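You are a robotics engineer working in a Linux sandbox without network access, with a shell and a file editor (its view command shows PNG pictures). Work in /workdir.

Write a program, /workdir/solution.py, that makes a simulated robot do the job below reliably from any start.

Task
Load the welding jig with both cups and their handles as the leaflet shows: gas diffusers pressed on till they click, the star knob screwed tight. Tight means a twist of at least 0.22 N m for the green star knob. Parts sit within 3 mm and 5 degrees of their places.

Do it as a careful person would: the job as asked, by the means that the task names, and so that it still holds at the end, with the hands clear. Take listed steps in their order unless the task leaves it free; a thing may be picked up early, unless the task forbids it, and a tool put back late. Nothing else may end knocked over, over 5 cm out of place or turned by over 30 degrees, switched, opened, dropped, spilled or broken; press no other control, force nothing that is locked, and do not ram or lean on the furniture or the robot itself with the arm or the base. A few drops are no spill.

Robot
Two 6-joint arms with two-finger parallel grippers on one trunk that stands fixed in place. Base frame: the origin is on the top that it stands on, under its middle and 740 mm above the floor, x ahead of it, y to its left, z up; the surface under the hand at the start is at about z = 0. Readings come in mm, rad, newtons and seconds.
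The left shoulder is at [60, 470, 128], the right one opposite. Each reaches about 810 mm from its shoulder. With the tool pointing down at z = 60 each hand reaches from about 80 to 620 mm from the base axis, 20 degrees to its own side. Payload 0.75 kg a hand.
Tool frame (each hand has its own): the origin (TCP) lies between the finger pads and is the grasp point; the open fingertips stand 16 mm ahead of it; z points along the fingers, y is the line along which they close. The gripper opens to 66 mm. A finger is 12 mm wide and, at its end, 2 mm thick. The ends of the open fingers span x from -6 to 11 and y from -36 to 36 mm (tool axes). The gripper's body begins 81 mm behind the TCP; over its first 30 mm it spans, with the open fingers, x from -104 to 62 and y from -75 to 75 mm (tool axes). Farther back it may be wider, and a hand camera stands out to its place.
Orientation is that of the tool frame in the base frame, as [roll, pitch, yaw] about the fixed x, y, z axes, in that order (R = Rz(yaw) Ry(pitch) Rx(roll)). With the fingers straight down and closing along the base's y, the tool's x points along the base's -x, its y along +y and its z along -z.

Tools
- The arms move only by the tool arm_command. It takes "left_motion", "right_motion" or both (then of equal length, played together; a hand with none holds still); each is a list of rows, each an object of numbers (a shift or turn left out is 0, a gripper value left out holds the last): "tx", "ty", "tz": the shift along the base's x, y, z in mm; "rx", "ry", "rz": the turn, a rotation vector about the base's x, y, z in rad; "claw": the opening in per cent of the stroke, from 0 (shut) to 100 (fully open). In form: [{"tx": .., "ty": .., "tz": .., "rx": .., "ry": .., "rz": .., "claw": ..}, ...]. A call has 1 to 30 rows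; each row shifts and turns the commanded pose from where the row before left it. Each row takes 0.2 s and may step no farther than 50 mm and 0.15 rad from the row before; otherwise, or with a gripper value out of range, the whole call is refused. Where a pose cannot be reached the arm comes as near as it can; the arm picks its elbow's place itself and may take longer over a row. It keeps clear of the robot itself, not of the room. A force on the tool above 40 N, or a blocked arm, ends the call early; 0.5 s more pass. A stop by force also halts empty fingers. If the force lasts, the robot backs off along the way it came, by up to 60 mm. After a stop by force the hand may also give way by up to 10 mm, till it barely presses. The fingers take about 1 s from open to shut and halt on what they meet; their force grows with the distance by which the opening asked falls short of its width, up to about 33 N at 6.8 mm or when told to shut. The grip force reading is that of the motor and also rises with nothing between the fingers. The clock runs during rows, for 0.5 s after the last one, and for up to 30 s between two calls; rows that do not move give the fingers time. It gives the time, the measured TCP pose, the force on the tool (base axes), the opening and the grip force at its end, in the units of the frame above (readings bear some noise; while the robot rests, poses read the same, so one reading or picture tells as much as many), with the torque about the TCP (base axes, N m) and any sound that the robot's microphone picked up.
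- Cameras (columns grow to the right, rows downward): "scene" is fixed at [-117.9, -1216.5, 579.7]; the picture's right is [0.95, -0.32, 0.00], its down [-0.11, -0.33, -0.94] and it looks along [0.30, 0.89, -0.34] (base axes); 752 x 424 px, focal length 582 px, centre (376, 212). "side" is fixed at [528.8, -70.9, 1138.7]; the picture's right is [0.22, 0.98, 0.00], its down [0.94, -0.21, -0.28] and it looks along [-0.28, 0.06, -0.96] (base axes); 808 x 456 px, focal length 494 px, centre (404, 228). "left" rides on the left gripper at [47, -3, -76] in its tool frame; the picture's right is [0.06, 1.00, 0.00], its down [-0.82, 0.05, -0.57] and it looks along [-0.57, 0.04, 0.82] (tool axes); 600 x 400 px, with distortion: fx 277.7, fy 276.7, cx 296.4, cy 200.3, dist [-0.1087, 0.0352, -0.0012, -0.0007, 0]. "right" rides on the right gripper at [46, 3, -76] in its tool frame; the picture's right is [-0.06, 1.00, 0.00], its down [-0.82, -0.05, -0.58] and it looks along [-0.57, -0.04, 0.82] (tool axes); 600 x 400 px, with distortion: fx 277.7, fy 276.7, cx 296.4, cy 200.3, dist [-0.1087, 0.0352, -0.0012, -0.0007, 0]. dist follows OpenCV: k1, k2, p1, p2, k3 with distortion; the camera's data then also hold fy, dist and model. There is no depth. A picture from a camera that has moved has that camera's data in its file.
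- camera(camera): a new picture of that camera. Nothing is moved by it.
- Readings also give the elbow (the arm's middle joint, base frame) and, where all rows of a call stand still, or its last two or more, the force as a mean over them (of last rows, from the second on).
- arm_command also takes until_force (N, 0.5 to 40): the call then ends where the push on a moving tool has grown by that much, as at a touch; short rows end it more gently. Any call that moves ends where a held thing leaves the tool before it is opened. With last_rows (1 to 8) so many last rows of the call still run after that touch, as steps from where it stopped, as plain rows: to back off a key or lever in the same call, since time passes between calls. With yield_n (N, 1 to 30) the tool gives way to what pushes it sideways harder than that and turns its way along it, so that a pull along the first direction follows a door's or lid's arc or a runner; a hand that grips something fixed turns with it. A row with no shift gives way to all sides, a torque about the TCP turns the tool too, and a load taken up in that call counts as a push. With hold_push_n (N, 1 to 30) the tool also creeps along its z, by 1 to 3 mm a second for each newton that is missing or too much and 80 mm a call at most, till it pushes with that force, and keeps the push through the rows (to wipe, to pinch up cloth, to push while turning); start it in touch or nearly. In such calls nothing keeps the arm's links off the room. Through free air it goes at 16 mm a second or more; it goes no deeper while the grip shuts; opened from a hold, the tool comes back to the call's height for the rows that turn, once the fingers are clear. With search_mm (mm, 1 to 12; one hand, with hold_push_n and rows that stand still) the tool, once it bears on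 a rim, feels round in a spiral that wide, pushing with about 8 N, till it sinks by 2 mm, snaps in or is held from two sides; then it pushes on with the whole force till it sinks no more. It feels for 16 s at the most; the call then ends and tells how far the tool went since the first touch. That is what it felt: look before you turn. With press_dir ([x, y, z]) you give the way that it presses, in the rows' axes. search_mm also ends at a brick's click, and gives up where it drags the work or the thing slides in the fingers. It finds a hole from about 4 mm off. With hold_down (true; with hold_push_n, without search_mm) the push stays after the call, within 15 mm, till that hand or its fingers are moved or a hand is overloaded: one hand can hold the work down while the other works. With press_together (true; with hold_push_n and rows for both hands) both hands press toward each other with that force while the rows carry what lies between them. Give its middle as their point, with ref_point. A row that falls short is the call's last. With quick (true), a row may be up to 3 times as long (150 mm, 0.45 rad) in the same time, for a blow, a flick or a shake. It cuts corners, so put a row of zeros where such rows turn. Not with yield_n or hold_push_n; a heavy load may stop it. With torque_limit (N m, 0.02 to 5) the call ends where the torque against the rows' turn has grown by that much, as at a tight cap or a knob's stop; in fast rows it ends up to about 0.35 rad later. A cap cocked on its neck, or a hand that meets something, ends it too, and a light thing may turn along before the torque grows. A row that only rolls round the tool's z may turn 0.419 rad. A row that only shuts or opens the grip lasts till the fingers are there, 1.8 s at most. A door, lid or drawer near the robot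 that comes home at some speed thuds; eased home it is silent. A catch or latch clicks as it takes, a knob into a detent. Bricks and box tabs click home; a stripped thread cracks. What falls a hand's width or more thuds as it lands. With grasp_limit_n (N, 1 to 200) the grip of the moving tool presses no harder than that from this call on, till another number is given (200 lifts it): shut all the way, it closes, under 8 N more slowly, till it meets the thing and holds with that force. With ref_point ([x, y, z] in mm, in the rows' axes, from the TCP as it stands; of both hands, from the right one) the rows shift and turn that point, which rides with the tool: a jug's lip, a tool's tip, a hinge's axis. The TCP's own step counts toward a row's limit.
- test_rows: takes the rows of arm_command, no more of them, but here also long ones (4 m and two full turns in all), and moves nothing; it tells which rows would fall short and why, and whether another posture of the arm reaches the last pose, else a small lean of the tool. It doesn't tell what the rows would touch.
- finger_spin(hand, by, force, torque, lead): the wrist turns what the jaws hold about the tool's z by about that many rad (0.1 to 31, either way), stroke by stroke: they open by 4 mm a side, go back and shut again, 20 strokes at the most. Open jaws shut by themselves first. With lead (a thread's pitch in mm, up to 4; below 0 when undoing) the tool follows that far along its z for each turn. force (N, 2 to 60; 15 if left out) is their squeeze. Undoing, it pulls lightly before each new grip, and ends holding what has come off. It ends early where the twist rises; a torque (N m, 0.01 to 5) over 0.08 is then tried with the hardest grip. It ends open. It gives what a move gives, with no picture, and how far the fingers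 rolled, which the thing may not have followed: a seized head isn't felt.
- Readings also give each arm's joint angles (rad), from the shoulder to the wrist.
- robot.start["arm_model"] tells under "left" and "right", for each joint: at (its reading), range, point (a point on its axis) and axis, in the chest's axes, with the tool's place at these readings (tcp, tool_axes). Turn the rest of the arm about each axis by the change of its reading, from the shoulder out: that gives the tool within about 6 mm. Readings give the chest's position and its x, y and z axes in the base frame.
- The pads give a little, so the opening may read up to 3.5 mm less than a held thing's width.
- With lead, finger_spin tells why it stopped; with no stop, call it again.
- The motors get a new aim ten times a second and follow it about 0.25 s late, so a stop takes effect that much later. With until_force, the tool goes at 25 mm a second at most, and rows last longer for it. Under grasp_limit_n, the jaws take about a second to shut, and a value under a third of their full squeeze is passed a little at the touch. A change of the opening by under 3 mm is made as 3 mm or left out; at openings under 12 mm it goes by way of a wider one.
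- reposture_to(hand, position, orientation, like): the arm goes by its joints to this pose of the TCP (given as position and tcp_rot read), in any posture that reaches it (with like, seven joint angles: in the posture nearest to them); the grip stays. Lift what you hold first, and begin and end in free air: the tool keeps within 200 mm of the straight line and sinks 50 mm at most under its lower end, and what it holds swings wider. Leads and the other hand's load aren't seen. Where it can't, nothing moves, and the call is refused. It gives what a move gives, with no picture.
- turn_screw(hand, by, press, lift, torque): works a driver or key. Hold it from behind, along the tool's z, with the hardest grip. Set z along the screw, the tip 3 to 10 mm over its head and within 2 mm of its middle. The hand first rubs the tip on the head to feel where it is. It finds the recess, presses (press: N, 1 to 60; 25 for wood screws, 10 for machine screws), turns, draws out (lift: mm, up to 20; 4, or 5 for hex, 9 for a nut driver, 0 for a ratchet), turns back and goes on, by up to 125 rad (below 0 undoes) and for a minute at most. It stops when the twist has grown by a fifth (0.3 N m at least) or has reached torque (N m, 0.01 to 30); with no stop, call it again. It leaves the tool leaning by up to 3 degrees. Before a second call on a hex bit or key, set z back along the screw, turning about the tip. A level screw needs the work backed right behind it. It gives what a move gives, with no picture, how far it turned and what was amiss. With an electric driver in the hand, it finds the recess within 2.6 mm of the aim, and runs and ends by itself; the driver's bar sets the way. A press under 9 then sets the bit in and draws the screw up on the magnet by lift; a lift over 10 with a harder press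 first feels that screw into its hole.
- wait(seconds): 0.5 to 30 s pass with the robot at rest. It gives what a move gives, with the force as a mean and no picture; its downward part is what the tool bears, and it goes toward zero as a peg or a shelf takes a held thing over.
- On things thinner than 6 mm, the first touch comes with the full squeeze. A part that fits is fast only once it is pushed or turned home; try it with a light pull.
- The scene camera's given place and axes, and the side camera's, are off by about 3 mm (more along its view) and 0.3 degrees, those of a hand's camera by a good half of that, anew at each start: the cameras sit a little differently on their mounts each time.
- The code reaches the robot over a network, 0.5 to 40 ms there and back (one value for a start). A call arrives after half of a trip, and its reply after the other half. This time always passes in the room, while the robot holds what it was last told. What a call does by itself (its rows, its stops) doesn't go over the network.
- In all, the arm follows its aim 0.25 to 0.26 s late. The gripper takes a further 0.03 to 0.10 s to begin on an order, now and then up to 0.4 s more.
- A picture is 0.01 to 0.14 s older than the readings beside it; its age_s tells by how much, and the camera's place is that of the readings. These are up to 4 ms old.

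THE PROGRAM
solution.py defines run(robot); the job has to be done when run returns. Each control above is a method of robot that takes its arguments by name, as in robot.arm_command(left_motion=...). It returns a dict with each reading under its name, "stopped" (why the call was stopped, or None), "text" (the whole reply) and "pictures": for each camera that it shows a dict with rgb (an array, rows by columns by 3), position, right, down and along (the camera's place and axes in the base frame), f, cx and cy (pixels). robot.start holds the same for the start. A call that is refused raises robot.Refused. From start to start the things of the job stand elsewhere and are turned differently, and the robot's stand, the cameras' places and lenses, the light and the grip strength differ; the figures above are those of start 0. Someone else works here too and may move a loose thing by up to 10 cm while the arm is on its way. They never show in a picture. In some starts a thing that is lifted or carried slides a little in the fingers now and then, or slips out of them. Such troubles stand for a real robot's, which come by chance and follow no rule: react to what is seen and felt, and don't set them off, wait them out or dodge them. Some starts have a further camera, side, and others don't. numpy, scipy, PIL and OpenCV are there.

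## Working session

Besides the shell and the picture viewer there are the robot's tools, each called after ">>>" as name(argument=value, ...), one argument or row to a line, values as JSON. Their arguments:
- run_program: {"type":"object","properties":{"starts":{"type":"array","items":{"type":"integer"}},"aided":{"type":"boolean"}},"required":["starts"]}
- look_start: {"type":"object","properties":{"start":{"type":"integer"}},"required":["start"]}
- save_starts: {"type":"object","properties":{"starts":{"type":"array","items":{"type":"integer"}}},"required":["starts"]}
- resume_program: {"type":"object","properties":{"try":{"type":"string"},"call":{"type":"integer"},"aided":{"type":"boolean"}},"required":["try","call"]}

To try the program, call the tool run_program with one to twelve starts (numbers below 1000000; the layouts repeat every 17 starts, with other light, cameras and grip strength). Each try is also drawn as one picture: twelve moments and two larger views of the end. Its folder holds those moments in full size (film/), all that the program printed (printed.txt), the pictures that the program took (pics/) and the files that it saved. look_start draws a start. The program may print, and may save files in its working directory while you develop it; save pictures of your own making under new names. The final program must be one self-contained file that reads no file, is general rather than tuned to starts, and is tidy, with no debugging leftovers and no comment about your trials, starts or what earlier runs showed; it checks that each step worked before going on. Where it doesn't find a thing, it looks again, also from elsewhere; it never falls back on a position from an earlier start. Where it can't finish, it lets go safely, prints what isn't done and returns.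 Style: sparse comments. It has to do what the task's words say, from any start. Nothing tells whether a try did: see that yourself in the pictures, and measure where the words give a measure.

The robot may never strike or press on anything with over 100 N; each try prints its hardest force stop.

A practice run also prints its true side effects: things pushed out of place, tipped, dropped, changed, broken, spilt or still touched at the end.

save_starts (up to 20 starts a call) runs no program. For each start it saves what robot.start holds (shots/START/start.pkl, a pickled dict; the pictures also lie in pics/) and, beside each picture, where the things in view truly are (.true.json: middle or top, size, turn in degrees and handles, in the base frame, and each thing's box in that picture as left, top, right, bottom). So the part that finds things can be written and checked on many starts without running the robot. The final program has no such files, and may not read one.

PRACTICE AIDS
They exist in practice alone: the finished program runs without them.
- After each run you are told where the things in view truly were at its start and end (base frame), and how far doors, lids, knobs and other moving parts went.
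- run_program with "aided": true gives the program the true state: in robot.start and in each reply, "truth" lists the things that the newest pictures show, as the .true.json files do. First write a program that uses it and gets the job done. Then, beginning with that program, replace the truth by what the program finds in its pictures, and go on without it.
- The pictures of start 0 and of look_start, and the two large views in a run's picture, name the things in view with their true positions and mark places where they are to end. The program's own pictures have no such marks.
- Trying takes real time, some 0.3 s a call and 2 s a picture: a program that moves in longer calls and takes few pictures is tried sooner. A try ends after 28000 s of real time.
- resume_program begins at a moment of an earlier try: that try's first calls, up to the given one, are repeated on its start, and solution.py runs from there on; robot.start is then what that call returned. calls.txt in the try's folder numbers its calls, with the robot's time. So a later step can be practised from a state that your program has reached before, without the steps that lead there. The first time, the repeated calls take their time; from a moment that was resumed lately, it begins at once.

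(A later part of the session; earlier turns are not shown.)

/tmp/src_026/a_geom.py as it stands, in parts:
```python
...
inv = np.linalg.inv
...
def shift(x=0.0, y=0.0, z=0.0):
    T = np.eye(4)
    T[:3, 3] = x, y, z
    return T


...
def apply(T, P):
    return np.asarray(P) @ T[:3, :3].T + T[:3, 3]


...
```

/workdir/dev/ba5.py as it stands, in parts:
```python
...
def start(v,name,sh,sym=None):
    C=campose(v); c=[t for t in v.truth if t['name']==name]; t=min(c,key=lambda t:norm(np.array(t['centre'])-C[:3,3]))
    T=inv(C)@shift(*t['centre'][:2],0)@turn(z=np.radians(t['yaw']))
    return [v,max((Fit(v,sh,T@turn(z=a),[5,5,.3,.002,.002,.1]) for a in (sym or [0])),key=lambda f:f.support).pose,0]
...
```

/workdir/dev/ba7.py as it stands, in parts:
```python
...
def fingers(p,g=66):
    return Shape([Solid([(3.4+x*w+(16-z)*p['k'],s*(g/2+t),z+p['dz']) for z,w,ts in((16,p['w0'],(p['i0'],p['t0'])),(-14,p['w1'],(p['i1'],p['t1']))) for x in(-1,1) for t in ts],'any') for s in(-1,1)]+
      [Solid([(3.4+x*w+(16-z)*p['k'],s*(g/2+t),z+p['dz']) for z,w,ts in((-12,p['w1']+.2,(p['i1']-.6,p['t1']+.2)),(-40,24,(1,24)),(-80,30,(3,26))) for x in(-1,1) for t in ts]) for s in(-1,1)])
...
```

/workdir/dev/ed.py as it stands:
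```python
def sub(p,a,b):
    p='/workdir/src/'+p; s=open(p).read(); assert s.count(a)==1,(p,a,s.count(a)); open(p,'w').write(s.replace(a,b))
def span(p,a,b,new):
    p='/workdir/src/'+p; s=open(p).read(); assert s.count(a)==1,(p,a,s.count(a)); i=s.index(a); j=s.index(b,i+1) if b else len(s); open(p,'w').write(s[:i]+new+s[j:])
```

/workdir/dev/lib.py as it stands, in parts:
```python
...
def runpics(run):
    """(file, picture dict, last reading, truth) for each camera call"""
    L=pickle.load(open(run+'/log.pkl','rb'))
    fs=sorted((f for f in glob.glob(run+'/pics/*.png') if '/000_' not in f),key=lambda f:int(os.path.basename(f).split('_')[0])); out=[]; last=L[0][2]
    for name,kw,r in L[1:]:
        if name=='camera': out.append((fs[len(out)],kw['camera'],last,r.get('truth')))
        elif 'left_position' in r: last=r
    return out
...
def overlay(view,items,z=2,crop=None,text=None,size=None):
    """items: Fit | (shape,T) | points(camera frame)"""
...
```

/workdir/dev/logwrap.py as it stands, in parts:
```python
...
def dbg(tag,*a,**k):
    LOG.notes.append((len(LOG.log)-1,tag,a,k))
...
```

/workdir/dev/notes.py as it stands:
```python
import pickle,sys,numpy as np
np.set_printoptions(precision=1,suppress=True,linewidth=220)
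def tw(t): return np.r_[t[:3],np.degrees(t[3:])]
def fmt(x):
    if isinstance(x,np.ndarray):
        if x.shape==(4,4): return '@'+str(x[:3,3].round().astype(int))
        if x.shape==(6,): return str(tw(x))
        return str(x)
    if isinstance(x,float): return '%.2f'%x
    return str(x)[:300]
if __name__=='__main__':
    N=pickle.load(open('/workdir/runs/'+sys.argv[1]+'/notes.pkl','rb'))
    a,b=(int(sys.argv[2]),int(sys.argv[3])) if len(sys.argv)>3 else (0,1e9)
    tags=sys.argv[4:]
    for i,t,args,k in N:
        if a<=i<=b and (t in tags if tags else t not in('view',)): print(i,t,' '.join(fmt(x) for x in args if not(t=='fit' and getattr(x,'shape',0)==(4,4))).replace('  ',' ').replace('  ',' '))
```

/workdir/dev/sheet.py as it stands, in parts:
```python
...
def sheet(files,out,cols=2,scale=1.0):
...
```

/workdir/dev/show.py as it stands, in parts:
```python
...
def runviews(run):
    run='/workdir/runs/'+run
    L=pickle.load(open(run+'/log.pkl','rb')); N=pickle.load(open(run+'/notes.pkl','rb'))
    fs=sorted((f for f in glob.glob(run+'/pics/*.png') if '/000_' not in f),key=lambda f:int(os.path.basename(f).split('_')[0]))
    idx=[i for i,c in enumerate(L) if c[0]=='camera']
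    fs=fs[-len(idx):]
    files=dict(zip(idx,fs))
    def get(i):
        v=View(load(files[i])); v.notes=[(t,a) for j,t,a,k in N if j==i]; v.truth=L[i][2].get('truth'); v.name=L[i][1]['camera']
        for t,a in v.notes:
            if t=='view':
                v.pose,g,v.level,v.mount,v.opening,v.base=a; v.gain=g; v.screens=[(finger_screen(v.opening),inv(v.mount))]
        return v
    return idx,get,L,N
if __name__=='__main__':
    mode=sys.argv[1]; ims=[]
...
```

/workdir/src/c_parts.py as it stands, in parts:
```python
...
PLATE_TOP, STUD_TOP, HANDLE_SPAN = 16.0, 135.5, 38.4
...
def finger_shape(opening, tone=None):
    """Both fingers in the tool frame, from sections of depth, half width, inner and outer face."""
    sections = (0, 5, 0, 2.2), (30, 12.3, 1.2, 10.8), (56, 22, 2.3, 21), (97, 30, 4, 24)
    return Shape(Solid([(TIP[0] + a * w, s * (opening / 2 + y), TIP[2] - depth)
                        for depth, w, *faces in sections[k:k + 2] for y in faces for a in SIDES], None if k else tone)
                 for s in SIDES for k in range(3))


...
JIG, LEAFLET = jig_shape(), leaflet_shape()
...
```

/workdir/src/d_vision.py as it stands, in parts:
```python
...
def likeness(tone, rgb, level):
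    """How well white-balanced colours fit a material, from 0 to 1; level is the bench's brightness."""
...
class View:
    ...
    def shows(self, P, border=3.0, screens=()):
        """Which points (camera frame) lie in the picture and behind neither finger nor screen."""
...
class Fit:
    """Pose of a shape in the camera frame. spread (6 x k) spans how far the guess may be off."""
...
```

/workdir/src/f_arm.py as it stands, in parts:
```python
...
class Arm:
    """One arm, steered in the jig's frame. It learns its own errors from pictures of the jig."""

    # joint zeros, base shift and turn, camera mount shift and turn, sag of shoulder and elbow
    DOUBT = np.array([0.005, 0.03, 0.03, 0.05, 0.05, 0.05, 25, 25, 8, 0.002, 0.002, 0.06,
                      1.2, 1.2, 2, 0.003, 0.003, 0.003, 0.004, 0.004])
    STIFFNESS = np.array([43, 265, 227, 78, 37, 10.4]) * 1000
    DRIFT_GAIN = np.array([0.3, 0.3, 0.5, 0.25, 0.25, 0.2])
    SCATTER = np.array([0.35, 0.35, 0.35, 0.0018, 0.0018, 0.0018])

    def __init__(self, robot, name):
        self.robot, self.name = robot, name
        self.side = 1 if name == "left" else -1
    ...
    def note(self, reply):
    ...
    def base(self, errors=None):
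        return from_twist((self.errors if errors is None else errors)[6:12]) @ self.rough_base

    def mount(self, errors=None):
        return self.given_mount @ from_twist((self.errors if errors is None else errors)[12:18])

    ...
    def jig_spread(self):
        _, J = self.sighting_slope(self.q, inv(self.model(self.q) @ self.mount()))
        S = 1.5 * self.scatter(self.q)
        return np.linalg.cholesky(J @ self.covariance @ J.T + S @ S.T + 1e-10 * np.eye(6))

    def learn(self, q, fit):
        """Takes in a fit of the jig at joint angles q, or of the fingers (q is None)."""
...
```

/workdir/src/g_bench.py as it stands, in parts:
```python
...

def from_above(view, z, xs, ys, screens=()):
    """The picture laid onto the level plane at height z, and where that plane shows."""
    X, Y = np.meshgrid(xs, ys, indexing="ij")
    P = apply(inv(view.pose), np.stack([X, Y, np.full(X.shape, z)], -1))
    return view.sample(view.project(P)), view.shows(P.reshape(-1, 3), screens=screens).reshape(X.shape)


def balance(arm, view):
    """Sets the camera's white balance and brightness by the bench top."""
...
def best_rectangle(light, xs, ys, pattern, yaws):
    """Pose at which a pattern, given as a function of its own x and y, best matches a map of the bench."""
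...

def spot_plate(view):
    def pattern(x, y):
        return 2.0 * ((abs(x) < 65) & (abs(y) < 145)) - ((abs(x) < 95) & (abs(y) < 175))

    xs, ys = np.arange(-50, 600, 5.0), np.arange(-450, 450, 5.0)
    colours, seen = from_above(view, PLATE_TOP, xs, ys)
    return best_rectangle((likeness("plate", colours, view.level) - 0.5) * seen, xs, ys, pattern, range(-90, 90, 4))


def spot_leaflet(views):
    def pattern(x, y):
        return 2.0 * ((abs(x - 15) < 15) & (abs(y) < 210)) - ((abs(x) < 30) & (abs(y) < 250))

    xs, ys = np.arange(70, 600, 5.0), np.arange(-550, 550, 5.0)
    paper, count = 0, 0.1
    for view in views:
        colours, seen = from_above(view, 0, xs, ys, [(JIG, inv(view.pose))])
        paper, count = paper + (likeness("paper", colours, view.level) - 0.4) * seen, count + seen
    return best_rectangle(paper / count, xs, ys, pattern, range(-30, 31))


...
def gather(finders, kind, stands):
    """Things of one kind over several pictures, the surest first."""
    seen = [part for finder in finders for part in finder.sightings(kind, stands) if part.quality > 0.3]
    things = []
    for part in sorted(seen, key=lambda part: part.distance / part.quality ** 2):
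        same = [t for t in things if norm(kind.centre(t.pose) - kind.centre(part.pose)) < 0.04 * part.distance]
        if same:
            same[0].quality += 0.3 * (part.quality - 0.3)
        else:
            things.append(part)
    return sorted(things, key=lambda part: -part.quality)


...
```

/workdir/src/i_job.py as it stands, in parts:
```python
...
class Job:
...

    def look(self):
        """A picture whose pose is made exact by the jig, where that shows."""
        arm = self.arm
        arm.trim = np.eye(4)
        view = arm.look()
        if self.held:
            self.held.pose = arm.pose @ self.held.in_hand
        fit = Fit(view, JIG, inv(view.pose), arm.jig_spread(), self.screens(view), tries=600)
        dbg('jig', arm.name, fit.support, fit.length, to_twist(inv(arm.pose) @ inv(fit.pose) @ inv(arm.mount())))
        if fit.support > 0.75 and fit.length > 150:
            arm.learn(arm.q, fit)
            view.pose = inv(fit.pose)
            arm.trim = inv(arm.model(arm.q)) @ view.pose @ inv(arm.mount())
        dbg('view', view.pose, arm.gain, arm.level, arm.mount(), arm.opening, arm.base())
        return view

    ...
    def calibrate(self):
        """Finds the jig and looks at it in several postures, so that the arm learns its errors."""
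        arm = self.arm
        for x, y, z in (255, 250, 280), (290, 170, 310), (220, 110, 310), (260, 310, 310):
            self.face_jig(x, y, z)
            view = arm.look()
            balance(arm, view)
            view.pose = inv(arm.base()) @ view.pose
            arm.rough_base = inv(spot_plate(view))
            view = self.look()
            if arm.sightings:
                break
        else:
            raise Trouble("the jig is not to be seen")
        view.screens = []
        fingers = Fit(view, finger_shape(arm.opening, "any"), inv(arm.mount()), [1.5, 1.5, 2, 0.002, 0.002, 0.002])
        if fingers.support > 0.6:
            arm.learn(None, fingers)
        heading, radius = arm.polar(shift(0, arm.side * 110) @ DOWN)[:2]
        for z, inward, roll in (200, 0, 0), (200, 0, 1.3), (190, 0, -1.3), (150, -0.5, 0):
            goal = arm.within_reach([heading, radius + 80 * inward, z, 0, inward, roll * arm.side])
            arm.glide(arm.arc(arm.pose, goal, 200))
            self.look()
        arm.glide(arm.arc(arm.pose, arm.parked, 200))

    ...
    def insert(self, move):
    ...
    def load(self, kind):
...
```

```bash
cd /workdir/dev; export OMP_NUM_THREADS=1; python3 notes.py 038_start60 0 140 jig | grep left; python3 show.py j 038_start60 6-14 34; 
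```

```text
6 jig left 0.87 489.11 [-10.2 -5.1 5.9 -3. 1.7 2. ]
8 jig left 0.36 739.34 [ 7.3 -16. 8.3 0.2 0.1 -0. ]
10 jig left 0.10 565.01 [-5.3 -4. -0.5 0.1 0.1 -0. ]
12 jig left 0.58 799.37 [19.4 3.5 -3.1 -0.4 0.1 -0. ]
14 jig left 0.11 677.55 [ 0.4 -0.3 0.2 0.1 0. -0.1]
28 jig left 0.19 33.15 [-0.4 1.4 0. -0. -0. -0. ]
30 jig left 0.00 0.00 [ 0. -0. 0. -0. 0. -0.]
32 jig left 0.04 61.57 [ 0.2 -0.3 -0.1 0. -0. -0. ]
34 jig left 0.24 369.98 [ 3. 2.1 0.2 0.1 0.1 -0.1]
36 jig left 0.88 122.23 [ 0.5 0.4 -0.4 -0.2 -0. -0.1]
38 jig left 0.60 477.66 [ 8.1 0.5 3.7 0.2 0.4 -0. ]
40 jig left 0.60 417.27 [ -0.5 -17.5 2.5 0.3 0. -0.1]
42 jig left 0.67 459.00 [-5. -5.3 -5. 0.1 0.7 0.1]
44 jig left 0.75 325.91 [ -2.1 -10.1 -1.5 -0. 0.3 -0.2]
46 jig left 0.80 20.51 [-0.3 0.1 -0. 0. -0. -0. ]
48 jig left 0.00 0.00 [ 0. -0. -0. 0. -0. -0.]
50 jig left 0.00 0.00 [-0. -0. 0. 0. -0. 0.]
79 jig left 0.47 310.16 [ 2.6 -4.7 -1.5 -0.5 0.1 0.1]
81 jig left 0.61 49.86 [ 0.3 -0.3 0.3 -0. -0. 0. ]
86 jig left 0.00 0.00 [-0. -0. -0. -0. -0. 0.]
88 jig left 0.89 711.94 [ 9.4 10.8 4. -0.1 -1. 0.4]
90 jig left 0.90 526.08 [-0.1 0.2 0.1 0.2 -0.1 0.1]
97 jig left 0.87 590.53 [ 0.1 -0. 0.3 0.1 0. 0. ]
100 jig left 0.91 514.23 [-0.3 0.4 0. -0.1 -0.1 0.1]
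```

View /workdir/pics/s.png

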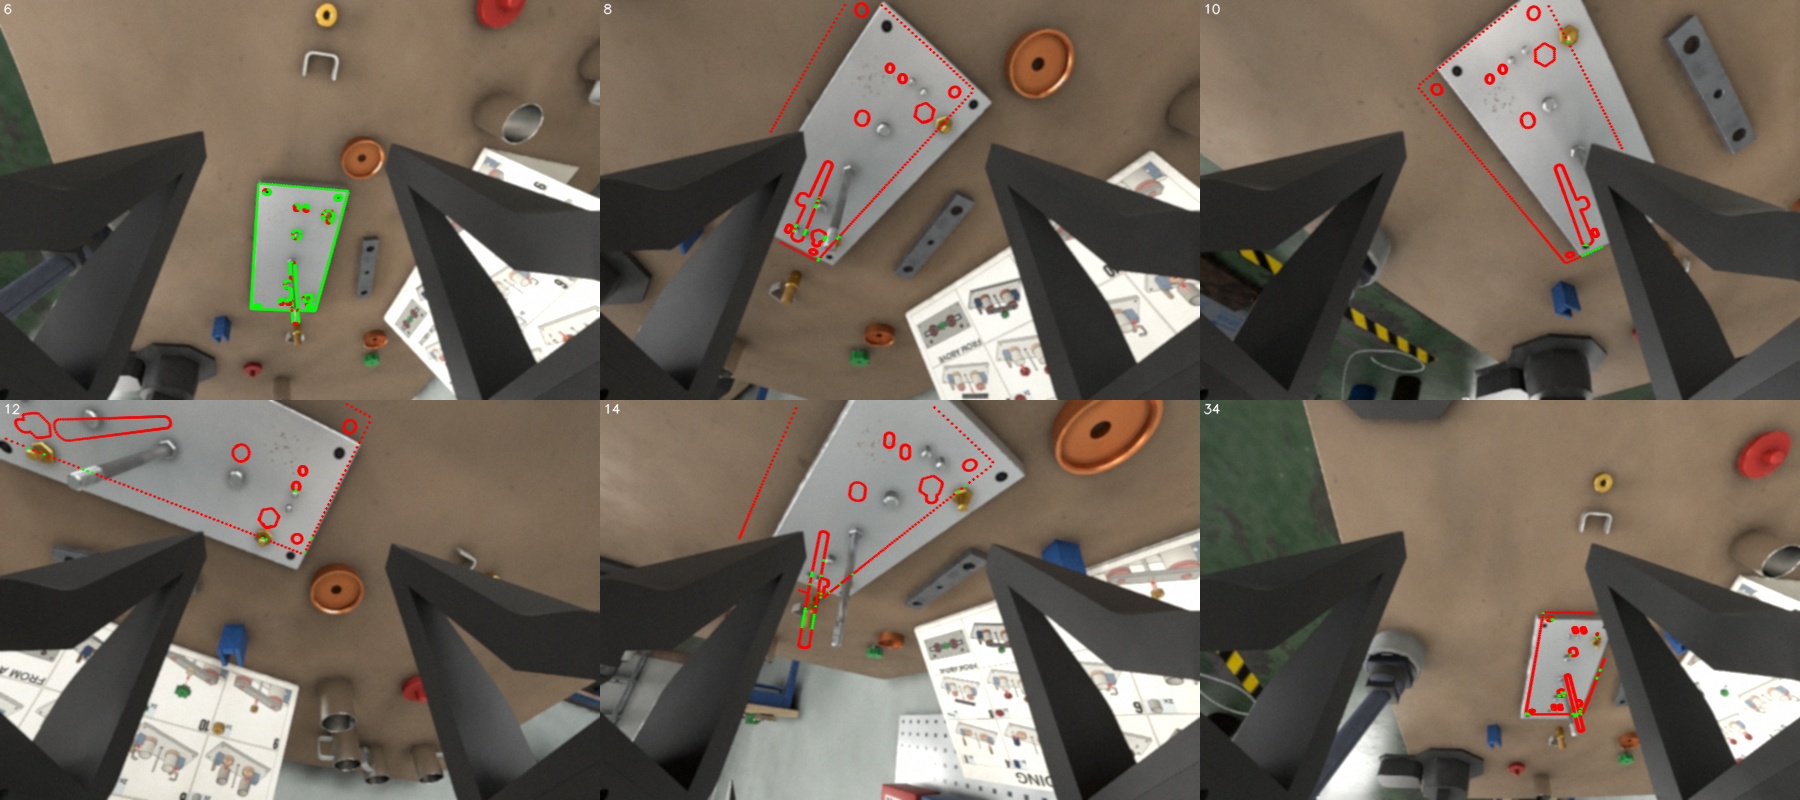

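```bash
cd /workdir/dev; export OMP_NUM_THREADS=1; cat > /tmp/e1.py <<'EOF'
import sys; sys.path.insert(0,'/workdir/dev')
from ed import *
sub('i_job.py','''    def look(self):
        """A picture whose pose is made exact by the jig, where that shows."""
''','''    def sight_jig(self, view):
        """Fits the jig where the arm expects it. While the arm is unsure, or where that fails, it searches freely too."""
        arm, screens = self.arm, self.screens(view)
        best = Fit(view, JIG, inv(view.pose), arm.jig_spread(), screens, tries=600)
        if best.length > 300 and (best.support < 0.8 or len(arm.sightings) < 6):
            for guess in best.pose, inv(view.pose) @ spot_plate(view, arm.base()):
                for _ in range(3):
                    fit = Fit(view, JIG, guess, [4, 4, 4, 0.04, 0.04, 0.03], screens, tries=600)
                    guess = fit.pose
                best = fit if fit.support > max(best.support + 0.04, 0.83) else best
        return best

    def look(self):
        """A picture whose pose is made exact by the jig, where that shows."""
''')
sub('i_job.py','''        fit = Fit(view, JIG, inv(view.pose), arm.jig_spread(), self.screens(view), tries=600)
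        dbg('jig\'''','''        fit = self.sight_jig(view)
        dbg('jig\'''')
sub('i_job.py','''            view.pose = inv(arm.base()) @ view.pose
            arm.rough_base = inv(spot_plate(view))
''','''            arm.rough_base = inv(spot_plate(view, arm.base())) @ arm.base()
''')
sub('g_bench.py','''def from_above(view, z, xs, ys, screens=()):
    """The picture laid onto the level plane at height z, and where that plane shows."""
    X, Y = np.meshgrid(xs, ys, indexing="ij")
    P = apply(inv(view.pose), np.stack([X, Y, np.full(X.shape, z)], -1))''','''def from_above(view, plane, xs, ys, screens=()):
    """The picture laid onto the xy plane of a pose, and where that plane shows."""
    X, Y = np.meshgrid(xs, ys, indexing="ij")
    P = apply(inv(view.pose) @ plane, np.stack([X, Y, 0 * X], -1))''')
sub('g_bench.py','def spot_plate(view):','def spot_plate(view, base):')
sub('g_bench.py','''    colours, seen = from_above(view, PLATE_TOP, xs, ys)
    return best_rectangle((likeness("plate", colours, view.level) - 0.5) * seen, xs, ys, pattern, range(-90, 90, 4))''','''    colours, seen = from_above(view, base @ shift(z=PLATE_TOP), xs, ys)
    light = (likeness("plate", colours, view.level) - 0.5) * seen
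    return base @ best_rectangle(light, xs, ys, pattern, range(-90, 90, 4))''')
sub('g_bench.py','from_above(view, 0, xs, ys,','from_above(view, np.eye(4), xs, ys,')
EOF
python3 /tmp/e1.py; cat > calreplay.py <<'EOF'
from show import *
import lib
NOTES=[]
lib.dbg=lambda tag,*a,**k: NOTES.append((tag,a))
class Mock:
    class Refused(Exception): pass
    def camera(s,camera): return {'pictures':{camera:s.pic}}
def replay(run,count=34):
    d='/workdir/runs/'+run
    L=pickle.load(open(d+'/log.pkl','rb')); m=Mock(); m.start=L[0][2]
    for c,p in m.start['pictures'].items(): p['rgb']=np.zeros((400,600,3),'u1')
    job=Job(m); out={'left':[],'right':[]}; t=time.time()
    for f,cam,last,truth in runpics(d)[:count+2]:
        job.arm=arm=job.arms[cam=='right']; arm.note(last); m.pic=load(f)
        if not out[cam]:
            view=arm.look(); balance(arm,view); arm.rough_base=inv(spot_plate(view,arm.base()))@arm.base(); out[cam].append(None); continue
        view=job.look(); a=[a for t_,a in NOTES if t_=='jig'][-1]; out[cam].append((a[1],a[2]))
        if len(out[cam])==2:
            view.screens=[]; fingers=Fit(view,finger_shape(arm.opening,"any"),inv(arm.mount()),[1.5,1.5,2,.002,.002,.002])
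            if fingers.support>.6: arm.learn(None,fingers)
    for arm in job.arms:
        o=out[arm.name][1:]
        print(run,arm.name[0],' '.join('%2.0f'%(100*s) for s,l in o[:5]),'|',' '.join('%2.0f'%(100*s) for s,l in o[5:] if l>300).ljust(20),np.degrees(arm.errors[:6]).round(1),arm.errors[12:15].round(1),'%.0fs'%(time.time()-t),flush=True)
if __name__=='__main__':
    for run in sys.argv[1:]: replay(run)
EOF
python3 calreplay.py $(cat /tmp/rl.txt)
```

```text
037_start23 l 97 96 97 94 93 | 94 97 95 97          [-0.   0.5 -0.3  2.7  2.6  0.1] [ 1.6 -1.4 -1. ] 12s
037_start23 r 97 96 97 99 97 | 96 96 93 96 96 96    [ 0.   0.  -0.5  1.1 -1.3  5.3] [ 0.6 -0.4 -0.5] 12s
037_start41 l 85 87 92 86 86 | 76 85 87 88 92       [ 0.   0.2 -0.4  0.7  1.7 -0.2] [ 0.7 -0.1 -2.4] 14s
037_start41 r 93 93 96 94 94 | 84 90 94 96 97       [-0.  -0.3 -0.8  2.7  2.2  0.3] [0.9 1.6 2.2] 14s
037_start47 l 91 90 94 90 90 | 81 89                [-0.   0.3 -0.6 -0.9  0.6 -2.2] [-0.8 -0.1  1.3] 11s
037_start47 r 95 97 97 98 89 | 89 89 95 91 98 96    [ 0.   0.  -0.3 -3.2  0.3 -0.2] [-1.7 -0.3 -1.5] 11s
037_start51 l 94 96 96 93 94 | 88 94 93 94 96       [-0.   0.2 -0.3  0.2 -2.2 -3.6] [-1.4 -1.6 -1.9] 12s
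037_start51 r 94 98 98 96 94 | 89 96 98 96 97       [-0.1 -0.5  0.   3.7  2.5 -1.4] [ 0.2  0.4 -2.2] 12s
038_start52 l 94 96 93 93 89 | 89 98 94             [ 0.   0.  -0.3 -1.1  1.   0.9] [1.6 0.5 3.4] 11s
038_start52 r 92 97 96 98 88 | 88 99 91 95 96 95    [-0.  -0.4 -0.3  4.4 -2.4  0.8] [-0.4 -1.   2. ] 11s
038_start53 l 96 93 96 90 92 | 96 93 94 93 98       [-0.  -0.2 -0.   0.2 -1.9 -0.2] [ 1.9  0.2 -1. ] 12s
038_start53 r 95 97 96 95 91 | 93 94 94 94 97       [-0.  -0.3  0.1  2.1  0.5 -1.1] [-1.5  0.1 -1. ] 12s
038_start54 l 94 94 95 93 92 | 91 91 93 97          [ 0.  -0.2 -0.1 -1.3 -0.3  3.7] [-1.  -0.3 -0.8] 12s
038_start54 r 93 96 95 96 92 | 93 92 96 97          [-0.   0.  -0.5 -0.2 -0.3 -1.3] [-0.3 -0.1  1.9] 12s
038_start55 l 92 95 95 91 93 | 89 95 88 93 97 95    [ 0.  -0.  -0.6 -0.1 -1.5  1.9] [ 2.3 -2.1  2.6] 13s
038_start55 r 93 96 94 96 94 | 94 97 97 95          [-0.  -0.1  0.3  0.6  0.2 -0.3] [-0.4 -0.6 -3.3] 13s
038_start56 l 89 93 95 94 92 | 93 96 90 95          [-0.   0.3 -0.2 -0.4 -1.  -0.6] [ 0.8  0.  -0. ] 14s
038_start56 r 96 96 97 92 91 | 91 92 99 90 94 96 96 [-0.  -0.  -0.2 -0.8 -2.1 -3.1] [ 0.4  0.  -0.9] 14s
038_start57 l 88 92 92 90 92 | 90 93 93 93          [-0.   0.5 -0.2  2.7  2.4  0.1] [-0.6  0.2  1.6] 13s
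038_start57 r 96 95 97 99 96 | 92 94 93 95 96 97    [ 0.  -0.2 -0.1  1.2 -1.5  5.2] [-0.6 -0.1 -2.7] 13s
038_start58 l 92 91 95 90 88 | 84 92 96 91 95       [ 0.   0.1 -0.3  0.8  1.7 -0.1] [-1.5  1.  -0.2] 12s
038_start58 r 90 93 96 91 87 | 88 84 91 93 96       [-0.  -0.4 -0.6  2.8  2.1  0.4] [ 0.7  0.3 -4.7] 12s
038_start59 l 93 94 92 88 83 | 81 87 89 93 93       [ 0.  -0.2 -0.5 -0.9 -0.   2.8] [-0.5 -0.2  0.2] 13s
038_start59 r 89 96 96 91 90 | 90 97 94 92 94       [-0.1 -0.1 -0.   3.7 -0.1 -4. ] [ 0.2  0.2 -2. ] 13s
038_start60 l 86 85 85 81 55 | 69 75 77 85 88       [-0.1  0.4  0.1  4.2 -0.8 -4.7] [0.3 0.6 1.2] 13s
038_start60 r 92 93 96 96 93 | 85 91 92 94 95       [ 0.1 -0.  -0.1 -2.6  0.5  1. ] [-0.3  0.5  0.5] 13s
039_start61 l 87 87 94 85 88 | 83 97 94             [ 0.   0.5 -0.5  0.2  0.1  0.5] [0.4 0.2 4.5] 12s
039_start61 r 92 95 92 94 92 | 85 94 88 90 95 93    [ 0.   0.2 -0.6 -2.3 -0.3  2.6] [-1.4  0.2  0.1] 12s
040_start79 l 89 92 93 90 89 | 87 96 92 94          [ 0.   0.2 -0.4  0.9  2.5  3.1] [ 1.4 -1.6 -1.4] 14s
040_start79 r 90 89 90 89 87 | 78 88 91 88 87 91 96 [-0.  -0.9  0.2  3.8  0.9  0.6] [-1.2  0.6 -0. ] 14s
040_start80 l 91 92 96 88 93 | 92 94 92 95          [ 0.  -0.1 -0.3 -3.4  0.4 -0.7] [-0.4 -0.8 -3. ] 11s
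040_start80 r 97 96 97 95 95 | 89 96 93 95 97 98    [-0.  -0.2 -0.6  1.6  0.  -1.4] [ 0.8  1.3 -0.8] 11s
040_start81 l 89 86 91 87 89 | 81 88                [-0.   0.3 -0.6 -0.9  0.6 -2.3] [-1.7  1.  -2.8] 11s
040_start81 r 93 91 96 96 87 | 88 91 83 90 89       [ 0.  -0.  -0.3 -3.2  0.4 -0.4] [-1.   0.3 -0.7] 11s
040_start82 l 94 91 91 91 90 | 96 90 90 87 89 95    [-0.  -0.1  0.   2.8 -2.1  0.9] [0.2 0.7 3.6] 12s
040_start82 r 88 92 90 88 90 | 91 90 90             [ 0.   0.2  0.1 -1.2  1.3 -1. ] [-1.9  2.  -0.6] 12s
040_start83 l 95 96 96 95 94 | 86 93 98 90 93 98 96 [ 0.  -0.8  0.4 -5.2 -0.3 -2.8] [ 0.1  0.3 -2.2] 12s
040_start83 r 88 92 94 90 91 | 86 88 94             [-0.  -0.2  0.   1.6  1.5  0.9] [-1.2  0.8 -0.7] 12s
040_start84 l 93 92 94 89 95 | 93 94 95 94 92       [-0.1  0.   0.3  2.9  2.3 -3.4] [-0.5 -0.3 -2. ] 12s
040_start84 r 92 94 97 91 91 | 90 92 93             [ 0.   0.  -0.5  0.7  1.2  2.4] [-0.1 -1.3  3.2] 12s
040_start85 l 94 94 95 97 94 | 92 92 93 96 95       [-0.   0.2 -0.1  0.3 -2.4 -3.6] [-1.1  0.8 -0.1] 13s
040_start85 r 89 96 94 90 89 | 83 88 95 94 96       [-0.1 -0.5  0.2  3.7  2.4 -1.4] [-1.3  2.8  1.6] 13s
040_start86 l 90 95 95 91 92 | 88 95 94             [ 0.   0.2 -0.3 -1.1  0.9  0.8] [ 1.1 -0.1 -0.6] 12s
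040_start86 r 93 97 96 94 86 | 86 97 85 93 94 93    [-0.  -0.3 -0.3  4.4 -2.5  0.7] [0.5 1.7 3.3] 12s
```

```bash
cd /workdir/dev; export OMP_NUM_THREADS=1; cat > calshow.py <<'EOF'
from calreplay import *
ims=[]
orig=Job.sight_jig
def sj(self,view):
    f=orig(self,view)
    if self.arm.name==sys.argv[2] and f.length>300: ims.append(overlay(view,[f],z=1,text='%.2f'%f.support))
    return f
Job.sight_jig=sj
replay(sys.argv[1]); sheet(ims[:9],'/workdir/pics/s.png',3)
EOF
python3 calshow.py 038_start60 left
```

```text
038_start60 l 86 85 85 81 55 | 69 75 77 85 88       [-0.1  0.4  0.1  4.2 -0.8 -4.7] [0.3 0.6 1.2] 14s
038_start60 r 92 93 96 96 93 | 85 91 92 94 95       [ 0.1 -0.  -0.1 -2.6  0.5  1. ] [-0.3  0.5  0.5] 14s
```

View /workdir/pics/s.png

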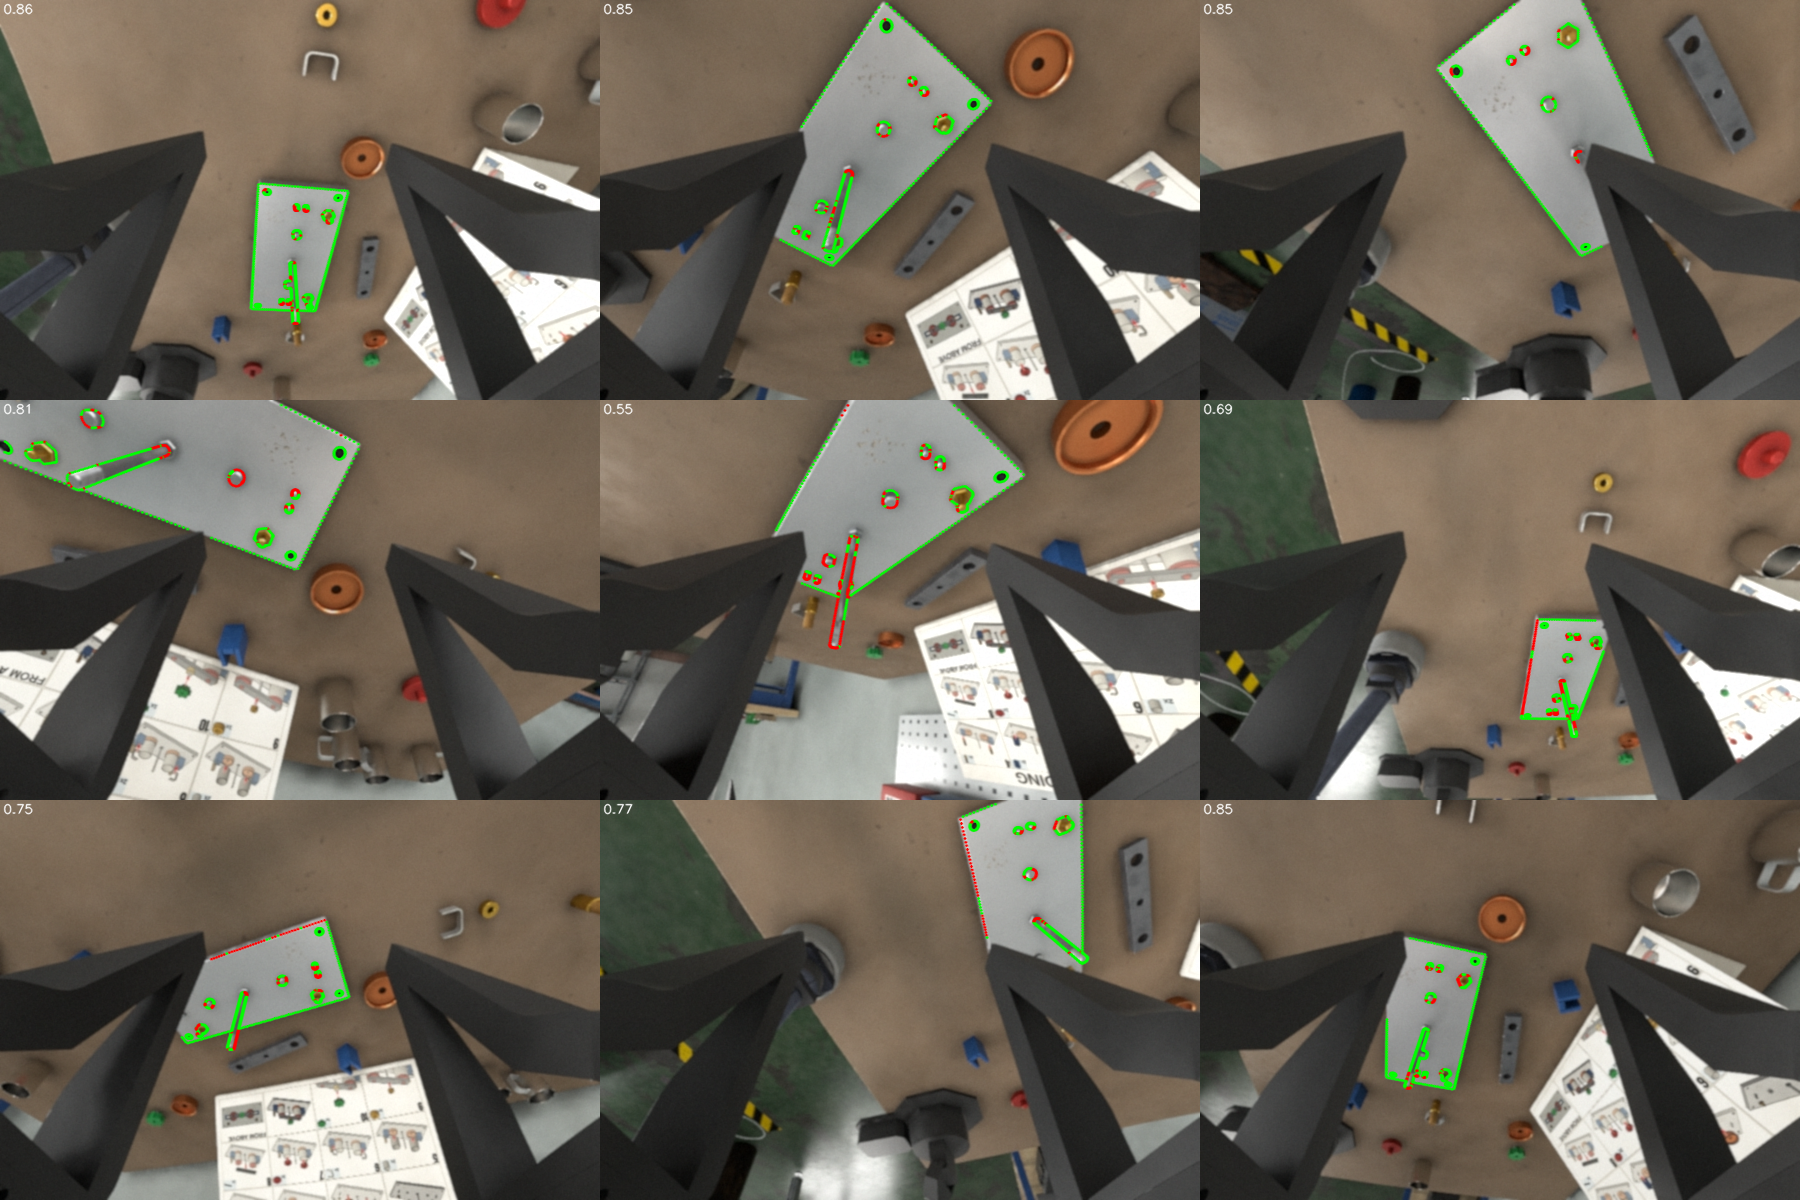

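```bash
cd /workdir/dev; export OMP_NUM_THREADS=1; cat > /tmp/e1.py <<'EOF'
import sys; sys.path.insert(0,'/workdir/dev')
from ed import *
sub('i_job.py','''        arm, screens = self.arm, self.screens(view)
''','''        arm, screens, unsure = self.arm, self.screens(view), len(self.arm.sightings) < 6
''')
sub('i_job.py','(best.support < 0.8 or len(arm.sightings) < 6)','(unsure or best.support < 0.8)')
sub('i_job.py','fit.support > max(best.support + 0.04, 0.83) else best','fit.support > best.support + (0.04 if unsure else 0.12) else best')
sub('f_arm.py','[0.005, 0.03, 0.03, 0.05, 0.05, 0.05,','[0.005, 0.02, 0.02, 0.06, 0.05, 0.06,')
EOF
python3 /tmp/e1.py; python3 calreplay.py 038_start60 040_start83 037_start41 040_start79; cd ..; dev/build.sh
```

```text
038_start60 l 87 85 89 81 77 | 69 75 78 85 88       [-0.1  0.4 -0.6  4.3 -0.2 -4.8] [0.2 0.6 1.6] 13s
038_start60 r 92 93 96 96 93 | 85 91 92 95 95       [ 0.1 -0.  -0.1 -2.6  0.5  1. ] [-0.3  0.5  0.5] 13s
040_start83 l 92 95 92 93 95 | 87 94 98 90 92 98 96 [ 0.  -0.9  0.5 -5.1 -0.3 -2.8] [ 0.   0.3 -2.1] 11s
040_start83 r 88 92 94 90 91 | 86 88 94             [-0.  -0.2  0.   1.6  1.5  0.9] [-1.2  0.8 -0.7] 11s
037_start41 l 85 87 92 86 85 | 76 85 87 87 92       [ 0.   0.1 -0.3  0.7  1.7 -0.2] [ 0.7 -0.1 -2.4] 12s
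037_start41 r 93 93 96 94 94 | 84 89 94 95 97       [-0.  -0.3 -0.7  2.7  2.2  0.3] [0.9 1.6 2.2] 12s
040_start79 l 89 92 93 90 89 | 88 96 92 94          [ 0.   0.1 -0.4  0.9  2.4  3.2] [ 1.4 -1.6 -1.4] 12s
040_start79 r 91 90 90 89 87 | 78 88 92 88 87 92 96 [-0.  -0.8  0.1  3.8  0.9  0.6] [-1.2  0.6 -0. ] 12s
```

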